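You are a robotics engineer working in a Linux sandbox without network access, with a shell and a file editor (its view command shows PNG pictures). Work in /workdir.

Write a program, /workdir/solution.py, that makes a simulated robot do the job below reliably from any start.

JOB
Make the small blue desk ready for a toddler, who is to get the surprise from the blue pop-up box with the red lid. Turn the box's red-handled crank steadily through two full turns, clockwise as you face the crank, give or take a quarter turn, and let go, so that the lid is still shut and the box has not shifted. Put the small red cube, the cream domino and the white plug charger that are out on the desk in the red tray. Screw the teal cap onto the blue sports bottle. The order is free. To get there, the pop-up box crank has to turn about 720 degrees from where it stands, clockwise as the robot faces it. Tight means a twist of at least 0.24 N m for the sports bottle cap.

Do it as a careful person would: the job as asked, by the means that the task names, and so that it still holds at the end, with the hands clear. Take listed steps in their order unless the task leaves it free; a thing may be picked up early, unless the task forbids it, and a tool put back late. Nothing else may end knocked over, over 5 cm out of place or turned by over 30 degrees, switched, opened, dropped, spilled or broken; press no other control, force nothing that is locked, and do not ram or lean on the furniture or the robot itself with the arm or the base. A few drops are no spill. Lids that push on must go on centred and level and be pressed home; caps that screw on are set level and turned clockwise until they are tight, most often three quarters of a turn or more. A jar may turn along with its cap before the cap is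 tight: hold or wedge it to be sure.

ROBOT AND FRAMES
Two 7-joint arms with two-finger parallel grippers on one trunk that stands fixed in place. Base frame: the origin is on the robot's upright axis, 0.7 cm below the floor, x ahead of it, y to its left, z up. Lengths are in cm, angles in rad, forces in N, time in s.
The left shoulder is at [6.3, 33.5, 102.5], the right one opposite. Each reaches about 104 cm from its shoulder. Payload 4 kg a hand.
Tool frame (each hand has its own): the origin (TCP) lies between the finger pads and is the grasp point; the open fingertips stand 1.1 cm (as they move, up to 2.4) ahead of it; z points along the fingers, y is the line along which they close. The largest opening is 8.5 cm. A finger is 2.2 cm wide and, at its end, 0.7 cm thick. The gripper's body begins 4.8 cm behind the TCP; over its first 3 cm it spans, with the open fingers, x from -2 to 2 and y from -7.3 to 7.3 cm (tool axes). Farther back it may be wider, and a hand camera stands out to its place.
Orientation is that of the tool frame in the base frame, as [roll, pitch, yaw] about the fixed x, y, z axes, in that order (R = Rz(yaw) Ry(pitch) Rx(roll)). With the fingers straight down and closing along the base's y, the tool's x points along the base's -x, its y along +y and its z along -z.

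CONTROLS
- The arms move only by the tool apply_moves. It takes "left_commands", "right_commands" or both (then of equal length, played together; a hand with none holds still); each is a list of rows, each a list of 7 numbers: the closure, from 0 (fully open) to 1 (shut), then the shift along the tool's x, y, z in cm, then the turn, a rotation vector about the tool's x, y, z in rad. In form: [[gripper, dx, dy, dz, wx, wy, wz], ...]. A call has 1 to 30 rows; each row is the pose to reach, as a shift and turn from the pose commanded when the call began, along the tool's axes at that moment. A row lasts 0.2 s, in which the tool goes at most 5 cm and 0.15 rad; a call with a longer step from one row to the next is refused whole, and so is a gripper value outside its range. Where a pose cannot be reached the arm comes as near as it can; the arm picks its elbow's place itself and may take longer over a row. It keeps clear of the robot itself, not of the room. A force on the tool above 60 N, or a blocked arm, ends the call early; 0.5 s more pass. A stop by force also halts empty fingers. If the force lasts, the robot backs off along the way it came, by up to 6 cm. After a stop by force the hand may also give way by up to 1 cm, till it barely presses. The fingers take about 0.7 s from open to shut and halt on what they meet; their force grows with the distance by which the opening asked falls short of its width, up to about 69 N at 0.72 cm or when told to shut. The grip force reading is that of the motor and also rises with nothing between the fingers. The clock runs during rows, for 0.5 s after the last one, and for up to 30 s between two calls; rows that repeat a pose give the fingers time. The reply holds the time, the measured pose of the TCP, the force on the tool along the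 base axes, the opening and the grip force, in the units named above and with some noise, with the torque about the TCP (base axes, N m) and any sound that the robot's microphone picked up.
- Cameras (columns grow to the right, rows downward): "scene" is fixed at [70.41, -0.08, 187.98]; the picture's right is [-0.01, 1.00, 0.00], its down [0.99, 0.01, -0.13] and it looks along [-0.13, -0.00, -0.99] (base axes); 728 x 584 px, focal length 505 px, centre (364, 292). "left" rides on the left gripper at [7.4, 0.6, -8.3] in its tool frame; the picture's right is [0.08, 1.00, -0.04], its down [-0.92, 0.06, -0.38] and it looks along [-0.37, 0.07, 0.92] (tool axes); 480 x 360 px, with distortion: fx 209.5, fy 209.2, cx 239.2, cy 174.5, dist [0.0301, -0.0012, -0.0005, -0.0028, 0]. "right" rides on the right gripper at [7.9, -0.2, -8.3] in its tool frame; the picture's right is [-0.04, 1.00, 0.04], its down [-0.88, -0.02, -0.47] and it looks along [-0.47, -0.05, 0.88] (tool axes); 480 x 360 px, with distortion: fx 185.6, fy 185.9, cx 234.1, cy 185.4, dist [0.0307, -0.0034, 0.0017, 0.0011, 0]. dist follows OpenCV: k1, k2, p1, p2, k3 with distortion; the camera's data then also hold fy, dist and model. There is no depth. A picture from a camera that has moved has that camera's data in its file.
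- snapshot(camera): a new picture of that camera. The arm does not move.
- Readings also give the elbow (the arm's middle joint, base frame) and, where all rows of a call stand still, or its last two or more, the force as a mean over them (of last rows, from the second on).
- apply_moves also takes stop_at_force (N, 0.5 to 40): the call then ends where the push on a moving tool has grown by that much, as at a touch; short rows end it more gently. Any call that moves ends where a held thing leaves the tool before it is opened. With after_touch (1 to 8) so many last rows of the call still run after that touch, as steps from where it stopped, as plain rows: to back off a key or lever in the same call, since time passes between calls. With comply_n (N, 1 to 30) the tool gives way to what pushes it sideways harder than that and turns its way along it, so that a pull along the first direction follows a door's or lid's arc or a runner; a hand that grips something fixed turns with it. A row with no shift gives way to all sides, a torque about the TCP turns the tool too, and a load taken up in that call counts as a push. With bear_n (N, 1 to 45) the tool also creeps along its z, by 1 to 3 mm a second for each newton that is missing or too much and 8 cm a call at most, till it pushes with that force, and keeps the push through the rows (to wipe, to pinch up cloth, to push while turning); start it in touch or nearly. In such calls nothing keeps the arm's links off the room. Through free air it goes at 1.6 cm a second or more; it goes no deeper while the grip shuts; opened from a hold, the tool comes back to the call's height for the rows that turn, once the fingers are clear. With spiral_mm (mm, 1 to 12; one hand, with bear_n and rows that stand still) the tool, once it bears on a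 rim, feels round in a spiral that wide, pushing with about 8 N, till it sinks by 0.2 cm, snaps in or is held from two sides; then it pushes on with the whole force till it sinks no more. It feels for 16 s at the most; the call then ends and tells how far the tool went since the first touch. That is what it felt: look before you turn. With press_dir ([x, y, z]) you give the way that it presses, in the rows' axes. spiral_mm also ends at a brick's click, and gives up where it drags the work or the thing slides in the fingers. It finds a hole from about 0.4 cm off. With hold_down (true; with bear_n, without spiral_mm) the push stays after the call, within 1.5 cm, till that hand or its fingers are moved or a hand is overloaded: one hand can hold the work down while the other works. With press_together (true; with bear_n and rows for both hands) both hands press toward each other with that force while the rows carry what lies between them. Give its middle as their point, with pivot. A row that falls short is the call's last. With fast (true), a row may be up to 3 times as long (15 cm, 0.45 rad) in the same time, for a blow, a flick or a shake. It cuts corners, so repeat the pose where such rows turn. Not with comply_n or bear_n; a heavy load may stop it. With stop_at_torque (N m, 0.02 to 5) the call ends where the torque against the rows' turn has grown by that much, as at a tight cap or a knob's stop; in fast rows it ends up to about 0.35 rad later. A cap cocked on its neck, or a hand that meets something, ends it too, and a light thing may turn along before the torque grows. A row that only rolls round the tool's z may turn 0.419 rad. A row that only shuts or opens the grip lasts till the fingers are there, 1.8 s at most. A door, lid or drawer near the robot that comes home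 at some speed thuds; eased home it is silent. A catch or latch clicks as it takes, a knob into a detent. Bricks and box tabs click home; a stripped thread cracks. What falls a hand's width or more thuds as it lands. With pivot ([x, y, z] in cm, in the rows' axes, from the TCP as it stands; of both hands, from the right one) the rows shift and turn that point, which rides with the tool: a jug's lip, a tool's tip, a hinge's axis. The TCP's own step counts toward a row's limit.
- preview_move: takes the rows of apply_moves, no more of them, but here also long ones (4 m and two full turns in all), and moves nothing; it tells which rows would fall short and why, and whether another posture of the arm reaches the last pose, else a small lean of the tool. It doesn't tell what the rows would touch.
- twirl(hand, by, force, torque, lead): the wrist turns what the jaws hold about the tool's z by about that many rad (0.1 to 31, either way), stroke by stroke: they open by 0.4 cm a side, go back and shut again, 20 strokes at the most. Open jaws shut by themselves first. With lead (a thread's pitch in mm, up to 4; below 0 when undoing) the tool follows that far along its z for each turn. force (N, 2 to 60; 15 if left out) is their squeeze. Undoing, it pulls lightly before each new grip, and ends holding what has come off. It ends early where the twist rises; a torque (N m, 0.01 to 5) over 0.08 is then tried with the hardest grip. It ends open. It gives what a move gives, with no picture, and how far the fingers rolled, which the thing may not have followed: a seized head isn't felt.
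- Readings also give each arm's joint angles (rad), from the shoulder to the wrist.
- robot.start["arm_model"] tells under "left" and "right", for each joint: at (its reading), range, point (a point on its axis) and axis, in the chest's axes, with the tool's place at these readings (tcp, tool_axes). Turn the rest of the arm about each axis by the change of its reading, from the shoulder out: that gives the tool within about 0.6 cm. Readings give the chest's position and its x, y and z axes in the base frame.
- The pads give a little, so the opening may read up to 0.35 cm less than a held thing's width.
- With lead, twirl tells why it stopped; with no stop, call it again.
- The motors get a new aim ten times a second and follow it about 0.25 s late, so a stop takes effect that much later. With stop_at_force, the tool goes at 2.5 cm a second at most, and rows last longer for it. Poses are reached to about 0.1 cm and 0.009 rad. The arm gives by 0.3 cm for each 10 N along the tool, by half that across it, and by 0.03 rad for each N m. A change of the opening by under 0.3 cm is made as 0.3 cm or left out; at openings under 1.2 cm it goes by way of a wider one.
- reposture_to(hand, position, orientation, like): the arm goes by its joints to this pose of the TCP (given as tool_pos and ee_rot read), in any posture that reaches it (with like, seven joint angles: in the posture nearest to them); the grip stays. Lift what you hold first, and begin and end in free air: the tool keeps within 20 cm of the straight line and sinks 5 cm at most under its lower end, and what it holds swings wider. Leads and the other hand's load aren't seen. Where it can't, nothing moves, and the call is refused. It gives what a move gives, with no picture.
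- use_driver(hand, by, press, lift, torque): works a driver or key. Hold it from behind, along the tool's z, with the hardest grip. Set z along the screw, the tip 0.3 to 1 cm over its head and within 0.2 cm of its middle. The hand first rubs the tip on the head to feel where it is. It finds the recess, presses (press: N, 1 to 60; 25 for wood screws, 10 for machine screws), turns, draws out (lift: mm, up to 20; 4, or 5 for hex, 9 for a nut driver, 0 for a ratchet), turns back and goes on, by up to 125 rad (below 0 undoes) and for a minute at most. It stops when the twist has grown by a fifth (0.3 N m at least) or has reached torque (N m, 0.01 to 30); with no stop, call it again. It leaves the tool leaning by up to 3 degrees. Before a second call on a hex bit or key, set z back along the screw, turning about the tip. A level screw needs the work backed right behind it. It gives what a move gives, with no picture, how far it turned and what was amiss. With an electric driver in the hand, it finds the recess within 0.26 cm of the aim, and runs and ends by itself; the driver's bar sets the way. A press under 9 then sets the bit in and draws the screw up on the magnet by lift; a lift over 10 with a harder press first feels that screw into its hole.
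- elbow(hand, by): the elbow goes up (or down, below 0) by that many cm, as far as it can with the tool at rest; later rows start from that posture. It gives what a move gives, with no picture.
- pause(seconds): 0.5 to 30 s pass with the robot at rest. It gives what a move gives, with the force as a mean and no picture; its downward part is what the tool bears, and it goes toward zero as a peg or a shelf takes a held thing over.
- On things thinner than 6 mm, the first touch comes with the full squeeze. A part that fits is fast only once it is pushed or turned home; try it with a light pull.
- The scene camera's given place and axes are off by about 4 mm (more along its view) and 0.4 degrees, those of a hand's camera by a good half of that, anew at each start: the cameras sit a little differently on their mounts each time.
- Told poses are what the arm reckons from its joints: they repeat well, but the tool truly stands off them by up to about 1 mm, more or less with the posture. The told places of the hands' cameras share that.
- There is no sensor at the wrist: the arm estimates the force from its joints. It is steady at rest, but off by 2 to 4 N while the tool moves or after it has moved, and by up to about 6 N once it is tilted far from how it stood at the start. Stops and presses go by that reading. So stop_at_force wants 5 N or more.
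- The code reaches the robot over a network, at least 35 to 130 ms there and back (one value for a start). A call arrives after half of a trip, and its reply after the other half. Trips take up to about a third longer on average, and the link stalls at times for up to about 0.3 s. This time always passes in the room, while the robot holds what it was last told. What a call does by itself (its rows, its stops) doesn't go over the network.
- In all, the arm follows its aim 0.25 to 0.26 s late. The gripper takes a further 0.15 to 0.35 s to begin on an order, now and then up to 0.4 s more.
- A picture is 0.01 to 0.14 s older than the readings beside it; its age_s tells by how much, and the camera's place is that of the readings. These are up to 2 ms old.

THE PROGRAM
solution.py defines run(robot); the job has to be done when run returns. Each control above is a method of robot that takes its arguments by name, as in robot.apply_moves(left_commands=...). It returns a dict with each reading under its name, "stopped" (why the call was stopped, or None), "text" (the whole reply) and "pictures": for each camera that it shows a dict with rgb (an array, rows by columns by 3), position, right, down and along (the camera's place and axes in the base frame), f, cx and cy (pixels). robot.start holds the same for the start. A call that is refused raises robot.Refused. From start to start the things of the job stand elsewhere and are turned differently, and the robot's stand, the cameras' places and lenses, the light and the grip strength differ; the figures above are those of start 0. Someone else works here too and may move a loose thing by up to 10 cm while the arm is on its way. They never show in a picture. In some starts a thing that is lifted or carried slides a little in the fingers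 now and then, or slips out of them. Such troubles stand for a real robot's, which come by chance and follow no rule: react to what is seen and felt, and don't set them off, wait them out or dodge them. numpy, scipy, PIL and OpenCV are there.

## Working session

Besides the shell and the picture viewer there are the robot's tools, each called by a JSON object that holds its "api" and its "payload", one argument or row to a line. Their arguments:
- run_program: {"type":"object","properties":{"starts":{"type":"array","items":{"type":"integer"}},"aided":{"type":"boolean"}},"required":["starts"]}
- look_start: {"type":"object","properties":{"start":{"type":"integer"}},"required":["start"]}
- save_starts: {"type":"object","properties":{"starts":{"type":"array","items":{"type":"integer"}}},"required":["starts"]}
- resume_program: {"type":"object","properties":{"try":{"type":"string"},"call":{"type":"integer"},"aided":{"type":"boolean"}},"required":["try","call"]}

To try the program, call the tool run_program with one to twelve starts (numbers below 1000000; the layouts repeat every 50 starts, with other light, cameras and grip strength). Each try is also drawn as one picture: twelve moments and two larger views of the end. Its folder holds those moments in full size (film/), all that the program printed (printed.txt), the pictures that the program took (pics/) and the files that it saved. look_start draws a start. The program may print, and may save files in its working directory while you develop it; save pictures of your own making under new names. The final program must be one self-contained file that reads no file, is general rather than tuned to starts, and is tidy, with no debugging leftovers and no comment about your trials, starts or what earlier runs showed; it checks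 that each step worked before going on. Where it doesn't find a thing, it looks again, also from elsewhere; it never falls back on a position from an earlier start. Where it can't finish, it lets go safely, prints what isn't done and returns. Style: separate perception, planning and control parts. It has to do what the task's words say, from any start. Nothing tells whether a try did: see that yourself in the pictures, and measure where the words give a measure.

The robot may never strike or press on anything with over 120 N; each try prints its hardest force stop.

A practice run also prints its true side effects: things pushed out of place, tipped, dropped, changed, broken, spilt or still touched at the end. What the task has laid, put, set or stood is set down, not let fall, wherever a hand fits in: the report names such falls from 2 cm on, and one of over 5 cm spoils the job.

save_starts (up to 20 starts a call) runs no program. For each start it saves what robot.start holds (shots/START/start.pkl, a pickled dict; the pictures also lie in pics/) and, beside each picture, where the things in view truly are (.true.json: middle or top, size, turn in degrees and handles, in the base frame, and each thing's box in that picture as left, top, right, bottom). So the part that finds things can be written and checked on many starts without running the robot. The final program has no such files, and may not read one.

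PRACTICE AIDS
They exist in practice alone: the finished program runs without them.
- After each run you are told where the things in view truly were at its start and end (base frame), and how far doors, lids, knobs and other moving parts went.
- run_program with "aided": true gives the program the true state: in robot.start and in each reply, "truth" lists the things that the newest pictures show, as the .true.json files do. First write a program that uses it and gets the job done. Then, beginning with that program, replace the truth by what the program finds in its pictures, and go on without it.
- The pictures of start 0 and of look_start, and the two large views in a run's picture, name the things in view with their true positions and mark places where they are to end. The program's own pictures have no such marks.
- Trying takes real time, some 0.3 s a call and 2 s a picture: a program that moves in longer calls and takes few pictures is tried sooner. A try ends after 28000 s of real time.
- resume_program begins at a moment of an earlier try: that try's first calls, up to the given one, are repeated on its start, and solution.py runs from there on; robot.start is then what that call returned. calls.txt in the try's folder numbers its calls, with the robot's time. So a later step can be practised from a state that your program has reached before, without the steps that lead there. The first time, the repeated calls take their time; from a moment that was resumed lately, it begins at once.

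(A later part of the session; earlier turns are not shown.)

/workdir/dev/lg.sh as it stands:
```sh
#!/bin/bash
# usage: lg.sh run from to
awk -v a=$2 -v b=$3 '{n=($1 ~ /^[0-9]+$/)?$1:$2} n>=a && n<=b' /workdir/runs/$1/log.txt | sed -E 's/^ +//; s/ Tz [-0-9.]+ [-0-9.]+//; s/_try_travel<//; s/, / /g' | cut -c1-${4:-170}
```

```bash
cd /workdir && dev/lg.sh 024_start0 58 146 | cut -c1-220
```

```text
58 R grip<_holding_bottle<__enter__<enter_context t 118.8 [83.12 -18.95 90.84] F [1.2 0.9 -1.7] w 7.56 68.2  
59 R pressing_down<__enter__<_holding_bottle<__en t 121.0 [83.31 -18.8 90.82] F [1.2 2.9 10.0] w 7.56 67.8  
60 L reposture<travel<_pick_cap<_holding_cap t 123.5 [54.96 16.88 118.33] F [-3.1 0.8 2.3] w 8.53 0.0 J -0.0 -0.0 -0.0 2.0 -1.2 0.6 1.4 E 144 
62 L move<travel<_pick_cap t 128.8 [53.97 -19.88 84.99] F [-2.7 2.0 1.8] w 8.53 0.1 J 1.5 1.1 0.9 1.9 -2.8 0.6 2.1 E 121 
63 L raise_elbow<travel<_pick_cap t 130.3 [53.94 -19.84 85.0] F [-2.1 0.8 1.4] w 8.53 0.0 J 1.4 1.0 0.7 1.9 -3.0 0.6 2.4 E 124 
64 snap left view<_pick_cap<_holding_cap<__enter__
65 L move<settle<_pick_cap t 131.2 [54.02 -19.73 84.94] F [-3.4 0.2 2.5] w 8.53 0.0  
66 L feel<_pick_cap t 134.8 [56.9 -21.83 78.41] F [-3.8 2.3 3.0] w 8.53 0.1  
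67 L grip<_pick_cap<_holding_cap t 136.6 [56.85 -21.86 78.51] F [-3.5 0.0 1.0] w 6.97 68.4  
# 67 _pick_cap 0.2s cap -0.0 -0.1 -1 az -37 tilt 59
68 L move<_holding_cap<__enter__<enter_context t 138.2 [56.88 -21.94 82.54] F [-3.2 0.7 0.9] w 6.97 67.6  
70 L move<travel<_holding_cap t 142.4 [56.9 -21.94 82.7] F [-2.6 1.9 2.8] w 1.92 68.8 J 1.6 1.6 1.5 1.7 -2.5 0.9 1.2 E 100 STOP in row 1 (left hand): the held thing left 
71 R pressing_down<__exit__<_holding_bottle<__exi t 143.4 [83.16 -18.77 90.86] F [0.3 2.0 1.0] w 7.56 67.2  
72 R open_to<_holding_bottle<__exit__<__exit__ t 144.6 [83.07 -18.95 90.64] F [0.5 1.8 -2.5] w 8.53 0.1  
73 R move<_holding_bottle<__exit__<__exit__ t 146.9 [74.81 -22.43 90.77] F [0.9 1.0 -2.4] w 8.53 0.1  
75 R move<rest<_holding_bottle t 150.0 [62.07 -13.12 118.32] F [0.0 0.6 -1.7] w 8.53 0.0 J 0.3 0.2 -0.0 2.2 0.2 -0.8 -0.1 E 143 
76 R reposture<rest<_holding_bottle<__exit__<__ex t 156.2 [38.04 -28.72 117.02] F [0.5 0.6 -2.8] w 8.53 0.1 J -0.6 -0.5 0.0 2.2 -0.9 1.1 1.4 E 140 
!! 76 attempt the left hand lost what it held
@ 77 sports bottle cap moved [-0.4  0.8 -0.1] tilt 0
77 L move<rest<stand_back t 158.0 [56.92 -21.88 88.72] F [-3.1 1.3 -0.2] w 0.73 0.0  STOP in row 5 (left hand): the held thing left the tool; the comman
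79 L move<rest<stand_back t 162.0 [61.97 16.9 118.33] F [-3.6 -0.1 2.2] w 0.0 49.2 J 1.1 0.7 1.8 1.8 -1.7 1.5 1.6 E 134 
80 L raise_elbow<rest<stand_back t 164.2 [61.98 16.92 118.31] F [-2.5 1.1 2.7] w 0.0 48.9 J 1.0 0.2 1.3 1.8 -1.4 0.9 1.6 E 143 
81 L reposture<rest<stand_back t 169.2 [38.01 31.31 117.0] F [-0.9 0.0 2.2] w 0.0 49.0 J -0.7 -0.4 0.0 2.2 -0.9 1.2 1.4 E 140 
82 L open_to<rest<stand_back t 171.2 [38.0 31.29 116.99] F [-0.9 0.1 2.2] w 8.53 0.1  
83 snap scene view<look_round<stand_back
84 snap left view<look_round<stand_back
85 snap right view<look_round<stand_back
# 85 look_round 6.5s lev -0.3|lid 0.4 -0.2 0.0|hdl 0.4 0.0 -0.2 -0.1|bot 0.7 -0.1 0.6|cap 0.2 -0.0 1|tray 0.0 0.1 0.8 -0.6|cub 0.4 -0.1 -0.1 -1|dom 0.4 0.4 0.1 0|cha 0.2 
86 R reposture<travel<reach_round_bottle<reach_ro t 186.1 [61.95 -13.08 118.34] F [1.1 2.0 -1.3] w 8.53 0.0 J 0.2 0.2 -0.0 2.2 0.1 -0.8 -0.1 E 143 
88 R move<travel<reach_round_bottle t 188.9 [75.0 -22.59 90.38] F [0.5 0.8 -1.5] w 8.53 0.1 J 0.0 1.0 0.1 2.0 0.4 -1.4 -0.1 E 123 
89 snap right view<reach_round_bottle<reach_round_bottle<_
90 R move<reach_round_bottle<reach_round_bottle<_ t 190.4 [77.3 -21.34 90.31] F [0.6 1.5 -1.9] w 8.53 0.0  
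91 snap right view<reach_round_bottle<reach_round_bottle<_
92 R move<reach_round_bottle<reach_round_bottle<_ t 193.1 [83.2 -18.91 90.39] F [-0.6 1.1 -2.4] w 8.53 0.1  
# 92 reach_round az 22 tilt 86 1 bot 0.7 0.2 0.6
93 R grip<_holding_bottle<__enter__<enter_context t 194.9 [83.17 -18.93 90.4] F [-0.8 1.2 -1.9] w 7.56 66.7  
94 R pressing_down<__enter__<_holding_bottle<__en t 197.1 [83.4 -18.81 90.41] F [-2.3 0.9 9.5] w 7.56 67.0  
95 L reposture<travel<_pick_cap<_holding_cap t 200.2 [54.95 16.81 118.31] F [-3.4 0.8 1.9] w 8.53 0.1 J 0.1 -0.1 -0.0 2.0 -1.0 0.3 1.1 E 144 
97 L move<travel<_pick_cap t 205.7 [54.35 -19.96 84.9] F [-2.9 1.1 1.7] w 8.53 0.1 J 1.2 0.9 0.2 1.8 -0.8 -0.6 0.2 E 128 
98 snap left view<_pick_cap<_holding_cap<__enter__
99 L move<settle<_pick_cap t 206.6 [54.23 -20.08 84.91] F [-1.8 1.5 1.6] w 8.53 0.1  
100 L feel<_pick_cap t 210.2 [57.39 -21.7 78.37] F [-3.1 0.3 2.9] w 8.53 0.1  
101 L grip<_pick_cap<_holding_cap t 211.8 [57.38 -21.74 78.49] F [-1.2 0.3 3.5] w 7.13 67.9  
# 101 _pick_cap 1.0s cap 0.1 -0.0 0 az -27 tilt 60
102 L move<_holding_cap<__enter__<enter_context t 213.4 [57.33 -21.77 82.48] F [-4.4 0.0 0.0] w 7.13 67.9  
103 L feel<_lower_load<_put_back t 217.9 [57.33 -21.73 78.48] F [-2.8 1.2 2.2] w 7.13 67.5  
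104 L open_to<_lower_load<_put_back<carrying t 219.0 [57.38 -21.72 78.54] F [-3.3 0.7 1.6] w 8.53 0.2  
105 R pressing_down<__exit__<_holding_bottle<__exi t 220.0 [83.27 -18.84 90.43] F [1.8 2.2 1.1] w 7.56 66.7  
106 R open_to<_holding_bottle<__exit__<__exit__ t 221.1 [83.19 -18.96 90.21] F [0.6 1.1 -3.1] w 8.53 0.1  
107 R move<_holding_bottle<__exit__<__exit__ t 223.7 [74.84 -22.37 90.39] F [0.8 1.3 -2.3] w 8.53 0.1  
109 R move<rest<_holding_bottle t 227.1 [62.14 -33.08 118.28] F [-1.0 1.8 -1.9] w 8.53 0.1 J -0.3 0.2 0.1 2.2 1.0 -1.0 -0.6 E 143 
110 R reposture<rest<_holding_bottle<__exit__<__ex t 236.0 [37.96 -28.73 117.03] F [0.1 0.7 -2.1] w 8.53 0.0 J -0.6 -0.5 0.0 2.2 -0.9 1.1 1.4 E 140 
!! 110 attempt there is no clear way for the left hand
111 L move<rest<stand_back t 237.4 [52.88 -19.33 81.46] F [-1.4 0.2 1.0] w 8.53 0.1  
113 L move<rest<stand_back t 243.4 [55.06 16.78 118.45] F [-2.2 0.2 0.9] w 8.53 0.1 J 1.7 -0.4 1.1 2.0 -2.1 -0.4 2.4 E 140 
114 L raise_elbow<rest<stand_back t 245.2 [55.08 16.73 118.48] F [-2.1 -0.3 2.5] w 8.53 0.0 J 1.5 -0.3 1.0 2.0 -2.6 -0.2 2.8 E 142 
115 L reposture<rest<stand_back t 251.4 [37.99 31.36 116.98] F [-1.8 0.3 3.5] w 8.53 0.0 J -0.7 -0.4 0.0 2.2 -0.9 1.2 1.4 E 140 
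116 snap scene view<look_round<stand_back
117 snap left view<look_round<stand_back
118 snap right view<look_round<stand_back
# 118 look_round 6.4s lev -0.3|lid 0.4 -0.1 -0.0|hdl 0.5 0.1 -0.2 -0.1|bot 0.8 -0.2 0.6|cap 0.2 -0.0 2|tray 0.1 0.1 0.8 -0.6|cub 0.5 0.4 -0.1 8|dom 0.5 0.4 0.1 0|cha 0.2 
119 R reposture<travel<reach_round_bottle<reach_ro t 269.0 [61.97 -43.17 118.33] F [-0.1 2.4 -1.7] w 8.53 0.0 J -0.7 0.4 0.0 1.9 1.5 -1.4 -0.9 E 140 
121 R move<travel<reach_round_bottle t 271.8 [75.92 -24.16 90.4] F [-0.6 1.7 -1.4] w 8.53 0.0 J -0.3 1.1 -0.1 1.8 0.9 -1.2 -0.1 E 122 
122 snap right view<reach_round_bottle<reach_round_bottle<_
123 R move<reach_round_bottle<reach_round_bottle<_ t 273.3 [77.87 -22.42 90.3] F [0.4 1.7 -1.6] w 8.53 0.1  
124 snap right view<reach_round_bottle<reach_round_bottle<_
125 R move<reach_round_bottle<reach_round_bottle<_ t 276.0 [83.0 -18.8 90.23] F [0.6 2.6 -2.5] w 8.53 0.0  
# 125 reach_round az 34 tilt 86 1 bot 0.6 0.3 0.5
126 R grip<_holding_bottle<__enter__<enter_context t 277.9 [82.96 -18.82 90.32] F [-0.4 1.4 -2.2] w 7.48 67.1  
127 R pressing_down<__enter__<_holding_bottle<__en t 280.0 [83.21 -18.73 90.32] F [-0.5 1.4 13.5] w 7.48 66.8  
128 L reposture<travel<_pick_cap<_holding_cap t 283.1 [55.01 16.89 118.34] F [-2.6 0.5 1.4] w 8.53 0.1 J 0.2 -0.1 0.0 2.0 -0.9 0.3 1.1 E 144 
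129 preview left hand would fall short: row 1 2 3 (row 1: the arm would meet the robot's body; short by 5.9 cm and 0.0 rad; another posture of the arm reaches the last po
131 L move<travel<_pick_cap t 290.0 [54.36 -20.12 84.9] F [-2.6 0.5 2.5] w 8.53 0.0 J 0.8 1.0 -0.3 1.7 2.3 0.9 -2.5 E 127 
132 snap left view<_pick_cap<_holding_cap<__enter__
133 L move<settle<_pick_cap t 290.9 [54.44 -20.06 84.9] F [-3.3 -0.1 3.4] w 8.53 0.1  
134 L feel<_pick_cap t 294.5 [57.48 -21.56 78.39] F [-3.0 0.0 3.4] w 8.53 0.1  
135 L grip<_pick_cap<_holding_cap t 296.6 [57.45 -21.55 78.47] F [-3.6 -0.2 4.0] w 7.13 66.3  
# 135 _pick_cap 0.3s cap 0.1 -0.0 -1 az -26 tilt 59
136 L move<_holding_cap<__enter__<enter_context t 298.2 [57.39 -21.47 82.5] F [-2.3 0.6 -0.4] w 7.13 67.0  
@ 138 sports bottle cap moved [-0.9  0.  -4.1] tilt 0
138 L move<travel<_holding_cap t 300.2 [57.42 -21.59 96.19] F [-3.0 -0.3 1.0] w 0.0 34.7 J 0.8 0.8 -0.3 1.6 1.9 0.6 -2.1 E 133 STOP in row 5 (left hand): the held thing l
139 R pressing_down<__exit__<_holding_bottle<__exi t 301.1 [83.12 -18.83 90.31] F [1.3 2.6 0.5] w 7.48 66.4  
140 R open_to<_holding_bottle<__exit__<__exit__ t 302.3 [82.98 -18.83 90.12] F [-0.4 2.0 -1.8] w 8.48 0.0  
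141 R move<_holding_bottle<__exit__<__exit__ t 304.7 [75.56 -23.91 90.31] F [0.8 1.4 -2.8] w 8.48 0.1  
143 R move<rest<_holding_bottle t 307.5 [62.15 -43.35 118.21] F [0.7 2.2 -1.9] w 8.48 0.1 J -0.8 0.4 -0.0 1.8 1.5 -1.3 -0.9 E 140 
144 R reposture<rest<_holding_bottle<__exit__<__ex t 316.6 [38.01 -28.72 117.03] F [-0.5 0.9 -1.1] w 8.48 0.0 J -0.6 -0.5 -0.0 2.2 -0.9 1.1 1.4 E 140 
!! 144 attempt the left hand lost what it held
146 L move<rest<stand_back t 321.5 [54.96 16.9 118.34] F [-1.5 -0.4 1.7] w 0.0 54.9 J 0.9 -0.1 0.6 2.0 2.6 -0.3 -2.4 E 144 
```

```bash
cd /workdir && grep -E '^(#|!!|@)' runs/024_start13/log.txt | cut -c1-220; echo; grep -E '^(#|!!|@)' runs/024_start0/log.txt | cut -c1-220 | tail -40
```

```text
# 5 look_round 5.3s lev 0.2|lid 0.2 -0.2 0.2|hdl 0.4 0.1 0.2 -0.4|bot 0.5 -0.1 -0.3|cap -0.0 0.1 0|tray -0.1 -0.1 0.3 -0.2|cub 0.2 -0.1 0.2 -6|dom 0.1 -0.1 -0.0 0|cha 0.1 -0.2 -0.0 0
@ 11 cube block moved [-0.3 -0.9  0. ] tilt 0
@ 14 cube block moved [ -2.4 -10.2   0. ] tilt 0
# 15 _push_free 1.7s True [71.9, -51.7, 79.2] y80.0 t0 z77.6
# 15 attempt 1.7s putting the cube in the tray
# 22 look_round 4.8s lev 0.2|lid 0.2 -0.2 0.3|hdl 0.4 0.1 0.1 -0.4|bot 0.5 -0.1 -0.3|cap -0.0 0.1 0|tray -0.1 -0.1 0.4 -0.2|cub 0.1 0.0 0.2 0|dom 0.1 -0.1 -0.0 0|cha 0.1 -0.2 -0.0 0
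# 29 _follow 0.0s cub -0.1 0.0 0.2 0
# 32 _pick 0.1s cube right az -10 tilt 15 w 3.2 of 5.4
# 36 _find_tray 0.1s -0.1 0.2
# 40 _set_down 0.5s cub -0.2 0.0 0.2 0 [71.0, -2.7, 79.6] y162.0 t0 z78.0
# 41 attempt 3.2s putting the cube in the tray
# 48 look_round 5.5s lev 0.2|lid 0.2 -0.2 0.3|hdl 0.4 0.0 0.1 -0.3|bot 0.5 -0.1 -0.3|cap 0.1 0.1 1|tray -0.2 -0.1 0.4 -0.3|cub -0.0 0.1 -0.1 -2|dom 0.0 -0.1 -0.0 0|cha 0.1 -0.3 -0.0 0
# 55 reach_round az -4 tilt 80 2 bot -0.0 0.1 -0.3
# 64 carry_to 0.3s cap [58.0, -52.0, 80.4] y-92.0 t0 z77.6 bot [83.7, -24.4, 91.3] y3.0 t0 z77.6
# 71 reach_round az -48 tilt 86 1 bot 0.3 -0.2 0.3
# 81 _pick_cap 0.1s cap -0.1 0.1 -2 az -39 tilt 34
# 91 _aim_cap 0.3s bot -0.0 0.0 -0.3 true [-1.21 -0.04  2.29] miss [-0.14  0.04 -0.25] tilt 0
# 100 _engage 0.1s True cap [83.9, -24.5, 105.9] y-64.0 t2 z102.8 bot [84.0, -24.6, 91.3] y5.0 t0 z77.6
# 115 _stroke 0.0s 40 False rel 247 cap [83.9, -24.8, 105.8] y-108.0 t3 z102.7 bot [84.0, -24.6, 91.3] y5.0 t0 z77.6
# 128 _stroke 0.0s 40 False rel 207 cap [83.8, -24.8, 105.8] y-148.0 t5 z102.5 bot [84.0, -24.6, 91.3] y5.0 t0 z77.6
# 139 _stroke 0.0s 40 False rel 167 cap [83.6, -24.5, 105.8] y172.0 t5 z102.5 bot [84.0, -24.6, 91.3] y5.0 t0 z77.6
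# 150 _stroke 0.0s 40 False rel 127 cap [83.8, -24.2, 105.8] y132.0 t5 z102.6 bot [84.0, -24.6, 91.3] y5.0 t0 z77.6
# 161 _stroke 0.0s 40 False rel 88 cap [84.1, -24.1, 105.8] y93.0 t3 z102.7 bot [84.0, -24.6, 91.3] y5.0 t0 z77.6
# 173 _stroke 0.0s 40 False rel 48 cap [84.4, -24.3, 105.7] y53.0 t5 z102.5 bot [84.0, -24.6, 91.3] y5.0 t0 z77.6
# 184 _stroke 0.0s 40 False rel 10 cap [84.5, -24.5, 105.8] y15.0 t5 z102.5 bot [84.0, -24.6, 91.3] y5.0 t0 z77.6
# 195 _stroke 0.0s 40 False rel 330 cap [84.5, -24.6, 105.8] y-25.0 t5 z102.5 bot [84.0, -24.6, 91.3] y5.0 t0 z77.6
# 206 _stroke 0.0s 40 False rel 292 cap [84.2, -24.8, 105.8] y-63.0 t3 z102.7 bot [84.0, -24.6, 91.3] y5.0 t0 z77.6
# 217 _stroke 0.0s 40 False rel 251 cap [84.0, -24.9, 105.8] y-103.0 t5 z102.5 bot [84.0, -24.6, 91.3] y6.0 t0 z77.6
# 229 _stroke 0.0s 40 False rel 213 cap [83.7, -24.6, 105.8] y-141.0 t5 z102.6 bot [83.9, -24.6, 91.3] y6.0 t0 z77.6
# 240 _stroke 0.0s 40 False rel 173 cap [83.8, -24.6, 105.8] y179.0 t5 z102.6 bot [84.0, -24.6, 91.3] y6.0 t0 z77.6
# 251 _stroke 0.0s 40 False rel 137 cap [83.8, -24.4, 106.2] y143.0 t0 z103.3 bot [84.0, -24.5, 91.3] y6.0 t0 z77.6
# 262 _stroke 0.0s 40 False rel 96 cap [83.9, -24.3, 106.2] y102.0 t0 z103.3 bot [84.0, -24.5, 91.3] y6.0 t0 z77.6
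# 273 _stroke 0.0s 40 False rel 56 cap [84.1, -24.3, 106.1] y62.0 t0 z103.2 bot [84.0, -24.5, 91.3] y6.0 t0 z77.6
# 284 _stroke 0.0s 40 False rel 15 cap [84.2, -24.4, 106.1] y21.0 t0 z103.2 bot [84.0, -24.5, 91.3] y6.0 t0 z77.6
# 295 _stroke 0.0s 40 False rel 335 cap [84.2, -24.6, 106.0] y-19.0 t0 z103.1 bot [84.0, -24.5, 91.3] y6.0 t0 z77.6
# 306 _stroke 0.0s 40 False rel 294 cap [84.1, -24.7, 106.0] y-60.0 t0 z103.1 bot [84.0, -24.5, 91.3] y6.0 t0 z77.6
# 319 _stroke 0.0s 35 True rel 267 cap [83.9, -24.8, 106.0] y-88.0 t0 z103.1 bot [83.9, -24.5, 91.3] y5.0 t0 z77.6
!! 327 attempt the cap turns without getting tight
# 333 look_round 5.3s lev 0.2|lid 0.2 -0.2 0.4|hdl 0.4 0.1 0.2 -0.4|bot 0.5 0.1 -0.3|cap 0.5 0.0 -1|tray -0.1 -0.1 0.4 -0.2|cub 0.1 0.1 -0.1 7|dom 0.1 -0.0 -0.0 0|cha 0.1 -0.2 -0.0 0
# 340 reach_round az -48 tilt 86 1 bot 0.2 -0.0 -0.3
# 351 _pick_cap 0.1s cap -0.2 -0.1 0 az -43 tilt 51
# 362 _stroke 0.0s 5 True rel 267 cap [84.2, -24.8, 106.0] y-87.0 t0 z103.1 bot [84.2, -24.6, 91.3] y6.0 t0 z77.5
# 367 _stroke 0.0s 5 True rel 266 cap [84.2, -24.8, 106.0] y-88.0 t0 z103.1 bot [84.2, -24.6, 91.3] y6.0 t0 z77.5
!! 384 attempt the cap jammed early
# 390 look_round 5.2s lev 0.2|lid 0.2 -0.2 0.3|hdl 0.4 0.1 0.1 -0.4|bot 0.4 0.1 -0.3|cap 0.6 0.0 0|tray -0.1 -0.2 0.3 -0.3|cub 0.0 0.0 -0.1 7|dom 0.0 -0.0 -0.0 0|cha 0.1 -0.2 -0.0 0
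# 397 reach_round az -48 tilt 86 1 bot 0.1 0.1 -0.3
# 406 _pick_cap 0.1s cap -0.2 0.1 0 az 6 tilt 45
# 423 _stroke 0.0s 40 False rel 310 cap [84.6, -24.8, 106.0] y-43.0 t0 z103.1 bot [84.4, -24.6, 91.3] y7.0 t0 z77.6
# 435 _stroke 0.0s 40 False rel 270 cap [84.4, -24.9, 106.0] y-83.0 t0 z103.1 bot [84.4, -24.6, 91.3] y7.0 t0 z77.6
# 443 _stroke 0.0s 20 True rel 267 cap [84.0, -24.9, 106.0] y-88.0 t0 z103.1 bot [84.1, -24.7, 91.3] y5.0 t0 z77.5
# 448 _stroke 0.0s 5 True rel 267 cap [84.3, -24.9, 106.0] y-87.0 t0 z103.1 bot [84.3, -24.6, 91.3] y6.0 t0 z77.5
# 456 attempt 1.3s screwing the cap onto the bottle
# 462 look_round 5.3s lev 0.2|lid 0.2 -0.2 0.3|hdl 0.4 0.1 0.1 -0.4|bot 0.4 0.1 -0.3|cap 0.5 -0.1 -3|tray -0.2 -0.2 0.4 -0.3|cub -0.0 0.1 -0.1 -2|dom 0.0 -0.0 -0.0 0|cha 0.1 -0.2 -0.0 0
# 469 reach_round az 6 tilt 80 2 bot 0.0 0.0 -0.3
@ 474 sports bottle cap moved [-0.2 -0.2  0. ] tilt 0
# 478 carry_to 0.4s cap [88.5, -40.6, 106.0] y-86.0 t0 z103.1 bot [88.5, -40.4, 91.3] y7.0 t0 z77.6
# 478 attempt 0.4s putting the bottle back
# 481 look_round 5.4s lev 0.2|lid 0.2 -0.2 0.3|hdl 0.4 0.0 0.1 -0.4|bot 0.6 -0.1 -0.3|cap 0.6 -0.2 -3|tray -0.1 -0.2 0.4 -0.2|cub 0.1 0.1 -0.1 7|dom 0.0 -0.0 -0.0 0|cha 0.1 -0.3 -0.0 0

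!! 76 attempt the left hand lost what it held
@ 77 sports bottle cap moved [-0.4  0.8 -0.1] tilt 0
# 85 look_round 6.5s lev -0.3|lid 0.4 -0.2 0.0|hdl 0.4 0.0 -0.2 -0.1|bot 0.7 -0.1 0.6|cap 0.2 -0.0 1|tray 0.0 0.1 0.8 -0.6|cub 0.4 -0.1 -0.1 -1|dom 0.4 0.4 0.1 0|cha 0.2 0.3 0.1 0
# 92 reach_round az 22 tilt 86 1 bot 0.7 0.2 0.6
# 101 _pick_cap 1.0s cap 0.1 -0.0 0 az -27 tilt 60
!! 110 attempt there is no clear way for the left hand
# 118 look_round 6.4s lev -0.3|lid 0.4 -0.1 -0.0|hdl 0.5 0.1 -0.2 -0.1|bot 0.8 -0.2 0.6|cap 0.2 -0.0 2|tray 0.1 0.1 0.8 -0.6|cub 0.5 0.4 -0.1 8|dom 0.5 0.4 0.1 0|cha 0.2 0.3 0.1 0
# 125 reach_round az 34 tilt 86 1 bot 0.6 0.3 0.5
# 135 _pick_cap 0.3s cap 0.1 -0.0 -1 az -26 tilt 59
@ 138 sports bottle cap moved [-0.9  0.  -4.1] tilt 0
!! 144 attempt the left hand lost what it held
# 151 look_round 6.5s lev -0.3|lid 0.4 -0.1 -0.0|hdl 0.4 0.1 -0.2 -0.1|bot 0.7 -0.1 0.5|cap 0.1 -0.0 2|tray 0.0 0.1 0.8 -0.7|cub 0.2 0.0 -0.1 -1|dom 0.4 0.4 0.1 0|cha 0.1 0.3 0.1 0
# 158 reach_round az 34 tilt 86 1 bot 0.6 0.3 0.5
# 168 _pick_cap 0.3s cap -0.0 0.1 -1 az -27 tilt 60
# 177 _aim_cap 0.3s bot 0.4 0.0 -0.4 true [-1.6   0.06  1.25] miss [ 0.18  0.04 -0.08] tilt 0
# 186 _engage 0.1s True cap [83.1, -19.2, 105.0] y-62.0 t0 z102.1 bot [82.9, -19.0, 90.2] y-173.0 t0 z76.6
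# 202 _stroke 0.0s 40 False rel 70 cap [82.8, -19.2, 104.9] y-103.0 t0 z102.1 bot [82.9, -19.0, 90.2] y-173.0 t0 z76.6
# 213 _stroke 0.0s 40 False rel 29 cap [82.7, -19.2, 104.9] y-144.0 t0 z102.0 bot [82.9, -19.0, 90.2] y-173.0 t0 z76.6
# 226 _stroke 0.0s 40 False rel 349 cap [82.7, -19.0, 104.8] y176.0 t0 z102.0 bot [82.9, -19.0, 90.2] y-173.0 t0 z76.6
# 237 _stroke 0.0s 40 False rel 310 cap [82.7, -18.8, 104.8] y137.0 t0 z101.9 bot [82.9, -19.0, 90.2] y-173.0 t0 z76.6
# 248 _stroke 0.0s 40 False rel 270 cap [82.8, -18.8, 104.7] y97.0 t0 z101.9 bot [82.8, -19.0, 90.2] y-173.0 t0 z76.6
# 261 _stroke 0.0s 35 True rel 237 cap [83.1, -18.7, 104.7] y64.0 t0 z101.8 bot [82.9, -19.0, 90.2] y-173.0 t0 z76.6
# 266 _stroke 0.0s 5 True rel 236 cap [83.0, -18.8, 104.7] y62.0 t0 z101.8 bot [82.9, -19.1, 90.2] y-174.0 t0 z76.6
@ 308 sports bottle moved [-0.2 -0.2  0. ] tilt 0
@ 308 sports bottle cap moved [-0.3 -0.2  0. ] tilt 0
!! 312 attempt the cap jammed early
# 318 look_round 6.4s lev -0.3|lid 0.4 -0.2 -0.1|hdl 0.5 0.0 -0.2 -0.1|bot 0.7 -0.1 -0.4|cap 0.7 -0.2 0|tray 0.0 0.1 0.9 -0.7|cub 1.0 -0.1 -0.1 -41|dom 0.4 0.4 0.1 0|cha 0.2 0.3 0.1 0
# 325 reach_round az 22 tilt 86 1 bot 0.2 0.0 -0.4
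!! 331 _pick_cap the cap isn't where it was
@ 333 sports bottle cap moved [-0.2 -0.1  0. ] tilt 0
!! 337 attempt the cap isn't where it was
# 343 look_round 6.5s lev -0.3|lid 0.4 -0.1 -0.1|hdl 0.5 0.1 -0.2 -0.0|bot 0.8 -0.2 -0.4|cap 0.8 -0.2 -1|tray 0.1 0.1 0.9 -0.6|cub NONE|dom 0.4 0.4 0.1 0|cha 0.1 0.4 0.1 0
# 380 look_round 16.8s lev -0.3|lid 0.1 -0.1 -0.1|hdl 0.3 0.2 -0.2 0.1|bot 0.3 -0.3 -0.4|cap 0.3 -0.3 3|tray -0.1 0.1 0.8 -0.4|cub -0.1 0.1 -0.1 -1|dom 0.0 0.4 0.1 0|cha -0.2 0.3 0.1 0
# 383 look_round 6.4s lev -0.3|lid 0.4 -0.1 -0.1|hdl 0.5 0.1 -0.2 -0.1|bot 0.8 -0.2 -0.4|cap 0.8 -0.2 -1|tray 0.1 0.1 0.9 -0.7|cub 0.6 0.1 -0.1 8|dom 0.4 0.4 0.1 0|cha 0.1 0.3 0.1 -1
# 390 reach_round az 22 tilt 86 1 bot 0.2 -0.0 -0.4
!! 396 _pick_cap the cap isn't where it was
@ 398 sports bottle moved [-0.3 -0.1  0. ] tilt 0
@ 398 sports bottle cap moved [-0.2  0.   0. ] tilt 0
!! 402 attempt the cap isn't where it was
# 408 look_round 6.4s lev -0.3|lid 0.4 -0.1 -0.0|hdl 0.5 0.1 -0.2 -0.1|bot 0.8 -0.2 -0.4|cap 0.8 -0.3 -1|tray 0.0 0.1 0.9 -0.6|cub 0.4 0.2 -0.1 8|dom 0.4 0.4 0.1 0|cha 0.1 0.3 0.1 0
```

```bash
cd /workdir && cat src/d_control.py
```

```text
# =============================================================================
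# Control: moving an arm and feeling what happens
# =============================================================================

class Setback(Exception):
    """A step didn't work out; the job looks again and decides what to do."""


class OutOfReach(Setback):
    """The arm couldn't follow its rows."""


class Link:
    """The robot together with its latest readings."""

    def __init__(self, robot):
        self.robot = robot
        self.readings = robot.start

    def act(self, control, **arguments):
        """Run a control that gives readings; return why it stopped early, if it did."""
        try:
            self.readings = getattr(self.robot, control)(**arguments)
        except self.robot.Refused as refusal:
            raise Setback(f"the robot refused {control}: {refusal}") from None
        return self.readings["stopped"]

    def picture(self, camera):
        return self.robot.snapshot(camera=camera)["pictures"][camera]


class Arm:
    """One arm. Its aim is the pose last commanded, which differs from its pose while it presses."""
    MAX_ROWS = 30
    STIFFNESS = 9.0

    def __init__(self, link, side):
        self.link, self.side = link, side
        self.closure = 0.0
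        self.load = self.taken_at = None
        self.aim = self.pose

    def reading(self, name):
        return np.array(self.link.readings[f"{self.side}_{name}"], float)

    @property
    def pose(self):
        return Pose(self.reading("tool_pos"), Rotation.from_euler("xyz", self.reading("ee_rot")).as_matrix())

    @property
    def opening(self):
        return float(self.reading("gripper_width"))

    @property
    def hand(self):
        """The hand's shape in tool axes, with what it holds."""
        return hand_balls(self.opening) if self.load is None else self.load

    def balls(self):
        """Hand and forearm as they stand."""
        forearm = Balls(np.linspace(wrist_of(self.pose), self.reading("elbow"), 7), np.full(7, 5.5))
        return Balls(self.pose.to_base(self.hand.centres), self.hand.radii).joined(forearm)

    def _rows(self, poses):
        start, rows, before = self.aim, [], np.zeros(3)
        for pose in poses:
            turn = start.turn_to(pose)
            if np.linalg.norm(turn - before) > np.pi:
                turn *= 1 - 2 * np.pi / np.linalg.norm(turn)
            before = turn
            rows.append([self.closure, *start.to_tool(pose.p).tolist(), *turn.tolist()])
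        return {f"{self.side}_commands": rows}

    def can_follow(self, poses):
        """Whether the arm reaches all these poses in turn, from its present posture."""
        way = interpolate([self.aim, *poses], 100.0, 0.8)[:self.MAX_ROWS]
        try:
            return "fall short" not in self.link.robot.preview_move(**self._rows(way))["text"]
        except self.link.robot.Refused:
            return False

    def play(self, poses, **options):
        """One call with a row for each pose; returns why it stopped early, if it did."""
        stopped = self.link.act("apply_moves", **self._rows(poses), **options)
        self.aim = self.pose if stopped else poses[-1]
        if self.load is not None and (self.opening < 0.3 or "left the tool" in (stopped or "")):
            self.load = None
            raise Setback(f"the {self.side} hand lost what it held")
        return stopped

    def move(self, *poses, step=3.5, turn=0.12):
        """Go through poses in free air."""
        way = interpolate([self.aim, *poses], step, turn)
        for first in range(0, len(way), self.MAX_ROWS):
            stopped = self.play(way[first:first + self.MAX_ROWS])
            if stopped or np.linalg.norm(self.pose.p - self.aim.p) > 2.0:
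                self.aim = self.pose
                if stopped:
                    raise Setback(f"the {self.side} hand was {stopped}")
                raise OutOfReach(f"the {self.side} hand fell short of its aim")
        self.aim = self.pose

    def settle(self, pose, step=2.0):
        """Go to pose and take out what is left of the error."""
        for _ in range(3):
            self.move(pose, step=step)
            if np.linalg.norm(self.pose.p - pose.p) < 0.1 and np.linalg.norm(self.pose.turn_to(pose)) < 0.012:
                break

    def feel(self, *poses, force=8.0, step=0.5):
        """Go slowly through poses; True if something stopped the hand on the way."""
        way = interpolate([self.aim, *poses], step, 0.05)
        return any(self.play(way[first:first + self.MAX_ROWS], stop_at_force=force)
                   for first in range(0, len(way), self.MAX_ROWS))

    @contextmanager
    def pressing_down(self, force):
        """Push down on what the hand touches for as long as the block lasts."""
        down = (self.aim.axes.T @ -UP).tolist()
        self.play([self.aim] * 8, bear_n=force, press_dir=down, hold_down=True)
        try:
            yield
        finally:
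            self.play([self.aim.raised(force / self.STIFFNESS)] * 2)
            self.aim = self.pose

    def open_to(self, opening):
        self.load = None
        self.closure = float(np.clip(1 - opening / FULL_OPENING, 0, 1))
        for _ in range(2):
            if abs(self.opening - opening) > 0.2:
                self.play([self.aim])

    def grip(self, width, tolerance):
        """Shut the fingers; True if they halt at about that width."""
        self.closure = 1.0
        for _ in range(2):
            self.play([self.aim])
            if self.reading("grasp_force") > 20:
                break
        return abs(self.opening - width) < tolerance

    def carry(self, solid):
        """From now on the gripped solid counts as part of the hand."""
        self.load, self.taken_at = loaded_hand(self.opening, self.pose, solid), self.pose

    def is_twisted(self):
        """Whether the arm has wound itself away from its plain posture."""
        joints, plain = self.reading("joint angles"), posture(self.side, self.pose)
        return np.abs(joints - plain).max() > 0.6

    def raise_elbow(self):
        """Bring a sunken elbow back up, where the plans expect it."""
        if np.linalg.norm(self.reading("elbow") - elbow_of(self.side, self.pose)) > 9:
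            with suppress(Setback):
                self.link.act("elbow", hand=self.side, by=30)
            self.aim = self.pose

    def reposture(self, pose):
        """Go to a pose in free air by the joints, ending in the plain posture, if there is a way."""
        with suppress(Setback):
            self.link.act("reposture_to", hand=self.side, position=pose.p.tolist(),
                          orientation=Rotation.from_matrix(pose.axes).as_euler("xyz").tolist(),
                          like=posture(self.side, pose).tolist())
        self.aim = self.pose


def twist_between(arm, holder):
    """The torque with which one hand turns clockwise, seen from above, against the other."""
    return float(arm.reading("ft_torque")[2] - holder.reading("ft_torque")[2]) / 2
```

```bash
cd /workdir && sed -n 1,370p src/c_planning.py
```

```text
# =============================================================================
# Planning: reach, clearance, grasps and paths
# =============================================================================

SIDES = {"left": 1.0, "right": -1.0}
UPPER_ARM, FOREARM, HAND_LENGTH = 42.1, 31.4, 31.0
NEAREST_WRIST, FARTHEST_WRIST = 26.5, 72.0
FULL_OPENING = 8.5
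FINGER_HALF_WIDTH, FINGER_THICKNESS = 1.1, 0.75
LOOK_DISTANCE = 8.0
CARRY_HEIGHT = 3.2
THIN = 1.5
SIDE_GRIP_TILT = 80 * DEG
CAP_GRIP_TILTS = np.array([25, 35, 45, 52, 60]) * DEG
CAP_LIFT = 4.0
FIRST_TURN = 35 * DEG


def other_side(side):
    return "left" if side == "right" else "right"


def shoulder(side):
    return np.array([6.3, 33.5 * SIDES[side], 102.5])


def outward(side, point):
    return bearing(point - shoulder(side))


def wrist_of(pose):
    return pose.p - HAND_LENGTH * pose.axes[:, 2]


def tip_lead(opening):
    """How far the fingertips stand ahead of the TCP; they close along an arc."""
    return np.sqrt(5.715 ** 2 - (opening / 2 - 0.5) ** 2) * 0.93 - 2.9


def lowest_tip(pose, opening):
    """The height of the lowest corner of the fingertips."""
    return pose.p[2] + pose.axes[2, 2] * tip_lead(opening) - FINGER_HALF_WIDTH * abs(pose.axes[2, 0])


@lru_cache(maxsize=None)
def _hand_balls(opening):
    tip, half = tip_lead(opening), opening / 2
    balls = []
    for side in (-1, 1):
        for back in np.linspace(0.3, 3.6, 6):
            r = 0.33 + 0.08 * back
            balls += [(x * (1.15 - r), side * (half + r), tip - back, r) for x in (-1, 0, 1)]
        links = [((half + 2.2, tip - 5.6), (5.6 + 0.1 * opening, tip - 10.6), 0.95),
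                 ((half + 0.8, tip - 4.5), (1.3, -7.7), 0.8)]
        for start, end, r in links:
            balls += [(x * (2 - r), side * y, z, r)
                      for y, z in np.linspace(start, end, 5) for x in (-1, 1)]
        balls += [(7.7, side * 0.9, -9.6, 1.9)]
        balls += [(5.4, side * 2.2, z, 2.6) for z in (-13.5, -16.5)]
    balls += [(0, y, -6.8, 2.0) for y in (-1.8, 0, 1.8)]
    balls += [(0, 0, z, 4.0) for z in (-11, -13.5)]
    balls += [(x, y, -8.7, 1.2) for x, y in product((-3.4, 0, 3.4), repeat=2) if x or y]
    balls += [(x, y, z, 1.9) for x, y, z in product((-2.9, 2.9), (-2.9, 2.9), (-11, -14))]
    balls += [(0, 0, z, 4.9) for z in np.linspace(-17, -HAND_LENGTH, 5)]
    balls = np.array(balls)
    return Balls(balls[:, :3], balls[:, 3])


def hand_balls(opening):
    """Fingers, gripper, camera and wrist in tool axes."""
    return _hand_balls(round(float(min(opening, FULL_OPENING)), 1))


def loaded_hand(opening, pose, solid):
    """The hand together with a solid that it has gripped at pose."""
    skin = pose.to_tool(solid.skin())
    return hand_balls(opening).joined(Balls(skin, np.zeros(len(skin))))


def elbow_up(side, wrist):
    """Azimuth, shoulder pitch and elbow bend that put the wrist there."""
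    reach = wrist - shoulder(side)
    span = np.clip(np.linalg.norm(reach), UPPER_ARM - FOREARM + 1, UPPER_ARM + FOREARM - 0.01)
    lift = np.arccos((UPPER_ARM ** 2 + span ** 2 - FOREARM ** 2) / (2 * UPPER_ARM * span))
    bend = np.arccos((span ** 2 - UPPER_ARM ** 2 - FOREARM ** 2) / (2 * UPPER_ARM * FOREARM))
    return bearing(reach), np.arctan2(np.hypot(*reach[:2]), reach[2]) - lift, bend


def posture(side, pose):
    """Joint angles for a pose, with the elbow up and the wrist least twisted."""
    azimuth, pitch, bend = elbow_up(side, wrist_of(pose))
    forearm = yaw_matrix(azimuth) @ turn_about((0, 1, 0), pitch + bend)
    m = forearm.T @ pose.axes @ yaw_matrix(np.pi)
    roll, spin = np.arctan2(m[1, 2], m[0, 2]), np.arctan2(m[2, 1], -m[2, 0])
    flex = np.arccos(np.clip(m[2, 2], -1, 1))
    if abs(roll) + abs(spin) > np.pi:
        roll, flex, spin = wrap(roll + np.pi), -flex, wrap(spin + np.pi)
    sign = SIDES[side]
    return np.array([-sign * azimuth, pitch, 0.0, bend, sign * roll, flex, sign * spin])


def strain(side, pose):
    """How awkward a pose is for an arm: about 0 if easy, infinite if out of reach."""
    wrist = wrist_of(pose)
    span = np.linalg.norm(wrist - shoulder(side))
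    trunk = min(apart(wrist, shoulder(each)) for each in SIDES)
    if not NEAREST_WRIST <= span <= FARTHEST_WRIST or (trunk < 16 and wrist[2] < 120):
        return np.inf
    roll, flex, spin = np.abs(posture(side, pose)[4:])
    if flex > 1.95 or spin > 2.7:
        return np.inf
    return (max(0, span - 67) / 4 + max(0, 33 - span) / 5 + max(0, 24 - trunk) / 8
            + 3 * max(0, flex - 1.6) + max(0, spin - 1.6) + 0.1 * (roll + spin))


def elbow_of(side, pose):
    azimuth, pitch, _ = elbow_up(side, wrist_of(pose))
    return shoulder(side) + UPPER_ARM * (heading(azimuth) * np.sin(pitch) + UP * np.cos(pitch))


def arm_balls(side, poses, hand):
    """Hand and forearm at these poses, in the base frame."""
    centres = []
    for pose in poses:
        centres += [pose.to_base(hand.centres), np.linspace(wrist_of(pose), elbow_of(side, pose), 7)]
    return Balls(np.vstack(centres), np.tile(np.r_[hand.radii, [5.5] * 7], len(poses)))


def clearances(side, poses, hand, obstacles):
    """The gap between the arm and the nearest obstacle at each pose."""
    arm = arm_balls(side, poses, hand)
    gaps = np.min([each.distance(arm.centres) for each in obstacles], axis=0) - arm.radii
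    return gaps.reshape(len(poses), -1).min(axis=1)


def clearance(side, poses, hand, obstacles):
    return float(clearances(side, poses, hand, obstacles).min())


def by_cost(options):
    """Pairs of (cost, plan) in order, leaving out impossible ones."""
    return sorted((each for each in options if np.isfinite(each[0])), key=lambda each: each[0])


def cheapest_first(options):
    return [plan for _, plan in by_cost(options)]


def rest_pose(side, target):
    """A pose in front of the desk from which the hand's camera looks at target."""
    place = np.array([38.0, 30.0 * SIDES[side] + 0.5 * target[1], 117.0])
    return Pose(place, hand_axes(0.7 * bearing(target - place), 52 * DEG))


def ready_pose(side, pose, desk, obstacles):
    """A pose of the same attitude in free air on the arm's own side, where it can change its posture."""
    options = []
    for x, y, z in product((35, 45, 55, 62), (15, 25, 35, 45), (42, 50)):
        ready = Pose(np.array([x, y * SIDES[side] + 0.3 * desk.foot[1], desk.top[2] + z]), pose.axes)
        change = np.abs(posture(side, ready) - posture(side, pose)).max()
        gap = clearance(side, [ready], hand_balls(FULL_OPENING), obstacles)
        options.append((strain(side, ready) + change + 0.2 * max(0, 15 - gap), ready))
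    return min(options, key=lambda each: each[0])[1]


def lookout_poses(world):
    """Poses over the desk from which to see behind the tall things."""
    depth, width, height = world.desk.size
    for along, across in product((-0.25, 0.05), (-0.3, 0.0, 0.3)):
        place = world.desk.to_base((along * depth, across * width, height + 37))
        options = []
        for side, tilt in product(SIDES, (25 * DEG, 40 * DEG, 55 * DEG)):
            pose = Pose(place, hand_axes(outward(side, place), tilt))
            if clearance(side, [pose], hand_balls(FULL_OPENING), world.obstacles()) > 2:
                options.append((strain(side, pose) + tilt + apart(place, shoulder(side)) / 50, (side, pose)))
        yield from cheapest_first(options)[:1]


def halfway_round(side, start, goal):
    """A pose between two others whose wrist keeps well away from the shoulder."""
    axes = start.axes @ Rotation.from_rotvec(start.turn_to(goal) / 2).as_matrix()
    wrist = (wrist_of(start) + wrist_of(goal)) / 2
    wrist = wrist + heading(outward(side, wrist)) * max(0, 32 - apart(wrist, shoulder(side)))
    pose = Pose(wrist + HAND_LENGTH * axes[:, 2], axes)
    is_backward = abs(wrap(pose.azimuth - outward(side, pose.p))) > 2.2
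    return pose.swung(pose.p, np.pi) if is_backward else pose


def candidate_ways(side, start, goal, desk, lift_cost):
    """Ways from start to goal, straight, by a detour or at a greater height; short and low ones first."""
    depth, width, height = desk.size
    halfway = halfway_round(side, start, goal)
    vias = [None, halfway.p, (start.p + goal.p) / 2]
    vias += [desk.to_base((u * depth, v * width, 0))
             for u, v in product((-0.5, -0.3, -0.1, 0.1, 0.25), np.linspace(-0.45, 0.45, 7))]
    low, high = sorted((start.p[2], goal.p[2]))
    levels = [None] + [z for z in high + np.array([0, 2, 4, 7, 12, 18, 26, 34]) if z < height + 56]
    options = []
    for via, level in product(vias, levels):
        way = [start, goal]
        if level is not None:
            way[1:1] = [Pose(at_height(pose.p, level), pose.axes) for pose in (start, goal)]
        if via is not None:
            way.insert(len(way) // 2, Pose(at_height(via, level or (low + high) / 2), halfway.axes))
        length = sum(np.linalg.norm(b.p - a.p) for a, b in zip(way, way[1:]))
        lift = (level or high) - high
        over_edge = 0 if via is None else max(0, desk.flat_distance(via) + 4)
        options.append((length + lift_cost * (lift + over_edge) + 2 * (via is not None), way))
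    return cheapest_first(options)


def routes(side, start, goal, hand, obstacles, desk, is_low):
    """Clear ways from start to goal as lists of poses; roomy ones come first, and low ones if asked."""
    margin, lift_cost = (1.2, 4.0) if is_low else (2.5, 0.0)
    at_ends = clearances(side, [start, goal], hand, obstacles)

    def keeps(gap, poses):
        from_ends = cdist([pose.p[:2] for pose in poses], [start.p[:2], goal.p[:2]])
        wanted = np.minimum((at_ends - 0.3 + 0.15 * from_ends).min(axis=1), gap)
        return (clearances(side, poses, hand, obstacles) > wanted).all()

    narrow = []
    for way in candidate_ways(side, start, goal, desk, lift_cost):
        poses = interpolate(way, 2.0, 0.12)
        spans = np.linalg.norm([wrist_of(pose) - shoulder(side) for pose in poses], axis=1)
        if spans.min() < NEAREST_WRIST - 1 or spans.max() > FARTHEST_WRIST + 0.7 or not keeps(0.5, poses[::5]):
            continue
        if keeps(margin, poses):
            yield way[1:]
        elif keeps(0.5, poses):
            narrow.append(way[1:])
    yield from narrow


def escape(side, pose, hand, obstacles):
    """The end of the freest short way out of a tight place; None if the hand is free already."""
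    if clearance(side, [pose], hand, obstacles) > 1.2:
        return None
    ends = [pose.shifted(-6 * pose.axes[:, 2]), pose.raised(6), backed_off(pose, 6)]
    return max(ends, key=lambda end: clearances(side, interpolate([pose, end], 1.0, 1.0), hand, obstacles).sum()
               - min(strain(side, end), 20))


# --- Small things into the tray ----------------------------------------------

class Grasp(NamedTuple):
    """Fingers that come askew meet the thing at an opening that exceeds its width by excess."""
    side: str
    pose: Pose
    above: Pose
    opening: float
    width: float
    skew: float = 0.0
    excess: float = 0.0


def pinch_pose(body, azimuth, tilt, lean, width, opening):
    """The pose at which the pads close on the middle of a small block."""
    height = body.size[2]
    gap = 0.12 if height < THIN else 0.3 * height
    tip_height = (gap * np.cos(tilt) ** 2 + FINGER_HALF_WIDTH * abs(np.sin(tilt))
                  + opening / 2 * abs(np.sin(lean)))
    rise = height / 2 - tip_height
    ahead = np.tan(tilt) * rise if rise >= 0 or tilt == 0 else np.clip(-rise / np.tan(tilt), -0.8, 0.8)
    axes = hand_axes(azimuth, tilt, lean)
    tip = body.foot + UP * tip_height + heading(azimuth) * ahead
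    return Pose(tip - axes[:, 2] * tip_lead(width), axes)


def item_grasps(world, item):
    """Clear grasps of a small thing with their costs.

    Where room is short the fingers may come askew; the thing then turns as they close.
    """
    obstacles = world.obstacles(item.name)
    tall = [each for each in obstacles if each.size[2] > 5]
    tilts = np.array([0, 15, -15, 30, -30, 42, 54]) * DEG
    leans = np.array([0] if item.body.size[2] < THIN else [0, 14, -14]) * DEG
    skews = np.array([0, 16, -16, 30, -30]) * DEG
    options = []
    for skew, side, quarter, tilt, lean, spare in product(skews, SIDES, range(4), tilts, leans, (2.0, 1.1)):
        length, width = np.roll(item.body.size[:2], quarter)
        opening = width * np.cos(skew) + min(length, 3.5) * abs(np.sin(skew)) + spare
        if (item.pins and quarter % 2) or opening > FULL_OPENING or abs(np.tan(skew)) > 0.6 * length / width - 0.02:
            continue
        body = item.turned(skew).body
        pose = pinch_pose(body, body.yaw + quarter * np.pi / 2, tilt, lean, width, opening)
        above = pose.shifted(-LOOK_DISTANCE * pose.axes[:, 2])
        effort = strain(side, pose)
        if np.isfinite(effort):
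            effort = max(effort, strain(side, above), strain(side, pose.raised(4)))
        if not np.isfinite(effort):
            continue
        way = interpolate([above, pose, pose.raised(4)], 2.0, 1.0)
        gap = clearance(side, [above] + way, hand_balls(opening), obstacles)
        if gap < 0.15:
            continue
        sight = np.linspace(above.to_base(np.array([7.7, 0, -8.3])), body.top, 15)
        hidden = min(each.distance(sight).min() for each in tall) < 1.5
        cost = (effort + 1.2 * abs(tilt) + 0.5 * (tilt < 0) + 10 * abs(lean) + 7 * abs(skew) + 2 * hidden
                + 2.5 * max(0, 1.3 - gap) + (2 - spare) + 0.3 * max(0, width - length))
        options.append((cost, Grasp(side, pose, above, opening, width, skew, opening - spare - width)))
    return by_cost(options)


def freeing_shifts(world, item):
    """Clear straight ways on which a thing slides away from the tall things, each with the room at its end."""
    obstacles, whole = world.obstacles(item.name), item.whole
    tall = [each for each in obstacles if each.size[2] > 5]
    for angle, far in product(np.arange(0, 360, 22.5) * DEG, (5.0, 10.0)):
        shift = far * heading(world.box.yaw + angle)
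        track = np.vstack([whole.skin() + shift * share for share in np.linspace(0.1, 1, 10)])
        room, later = (min(each.distance(whole.middle + by) for each in tall) for by in (0, shift))
        if (later > room + 1 and world.desk.flat_distance(track).max() < -2
                and min(each.distance(track).min() for each in obstacles) > 0.3):
            yield shift, later


def plan_pushes(world, item):
    """A hand and the poses at both ends of a push with shut fingers that frees a hemmed-in thing, best first."""
    obstacles, whole, shut = world.obstacles(item.name), item.whole, hand_balls(0)
    attitudes = [hand_axes(world.box.yaw + swing * DEG, tilt * DEG) @ yaw_matrix(spin * DEG)
                 for swing, tilt, spin in product(range(-100, 101, 20), (10, 30, 45, 56, 66), (0, -90, 90))]
    options = []
    for (shift, room), side, axes in product(freeing_shifts(world, item), SIDES, attitudes):
        along = shift / np.linalg.norm(shift)
        behind = np.abs(whole.to_own(whole.foot + along)) @ whole.size / 2 + 1.8
        tip = whole.foot - along * behind + UP * (0.25 + np.abs(axes[2, :2]) @ (FINGER_HALF_WIDTH, FINGER_THICKNESS))
        start = Pose(tip - axes[:, 2] * tip_lead(0), axes)
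        if np.isfinite(strain(side, start)) and clearance(side, [start], shut, obstacles + [world.desk]) > 0.15:
            end = start.shifted(shift + 0.9 * along)
            way = [start.raised(5), start, end, end.raised(5)]
            gap = clearance(side, way[:1] + interpolate(way, 2.5, 1.0), shut, obstacles)
            if gap > 0.15:
                effort = max(strain(side, pose) for pose in way)
                options.append((effort + 2 * axes[2, 2] + 2 * max(0, 1.3 - gap) - 0.6 * min(room, 9), (side, start, end)))
    return cheapest_first(options)


def moved_with(pose, solid, target):
    """Where the hand is once the solid that it took at pose stands as target."""
    return pose.swung(solid.foot, target.yaw - solid.yaw).shifted(target.foot - solid.foot)


def tray_spots(world, item, is_last):
    """Free places on the tray's floor with their costs; the middle is kept for the last thing."""
    inner, whole = world.tray.inner, item.whole
    others = [each.whole for each in world.items.values() if each.name != item.name]
    options = []
    for along, across, turn in product(np.linspace(-0.36, 0.36, 17), (0, -0.15, 0.15), range(24)):
        foot = inner.to_base((along * inner.size[0], across * inner.size[1], 0))
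        spot = Solid(foot, whole.size, inner.yaw + turn * 15 * DEG)
        skin = spot.skin()
        gap = min([-inner.flat_distance(skin).max() - 0.25]
                  + [each.flat_distance(skin).min() for each in others])
        if gap < 0.25:
            continue
        free_middle = (np.sign(along) * inner.to_own(skin)[:, 0]).min() if along else -whole.size[0] / 2
        overhang = max(0, world.desk.flat_distance(foot) + 2)
        cost = 2 * max(0, 1.0 - gap) + abs(across) + overhang
        options.append((cost - (0.2 * gap if is_last else 0.5 * free_middle), spot))
    return by_cost(options)


def desk_spots(world, item):
    """Free places on the desk, nearer to the tray, where a thing can be gripped anew."""
    depth, width, height = world.desk.size
    obstacles = world.obstacles(item.name)
    options = []
    for u, v in product(np.linspace(-0.35, 0.2, 6), np.linspace(-0.4, 0.4, 13)):
```

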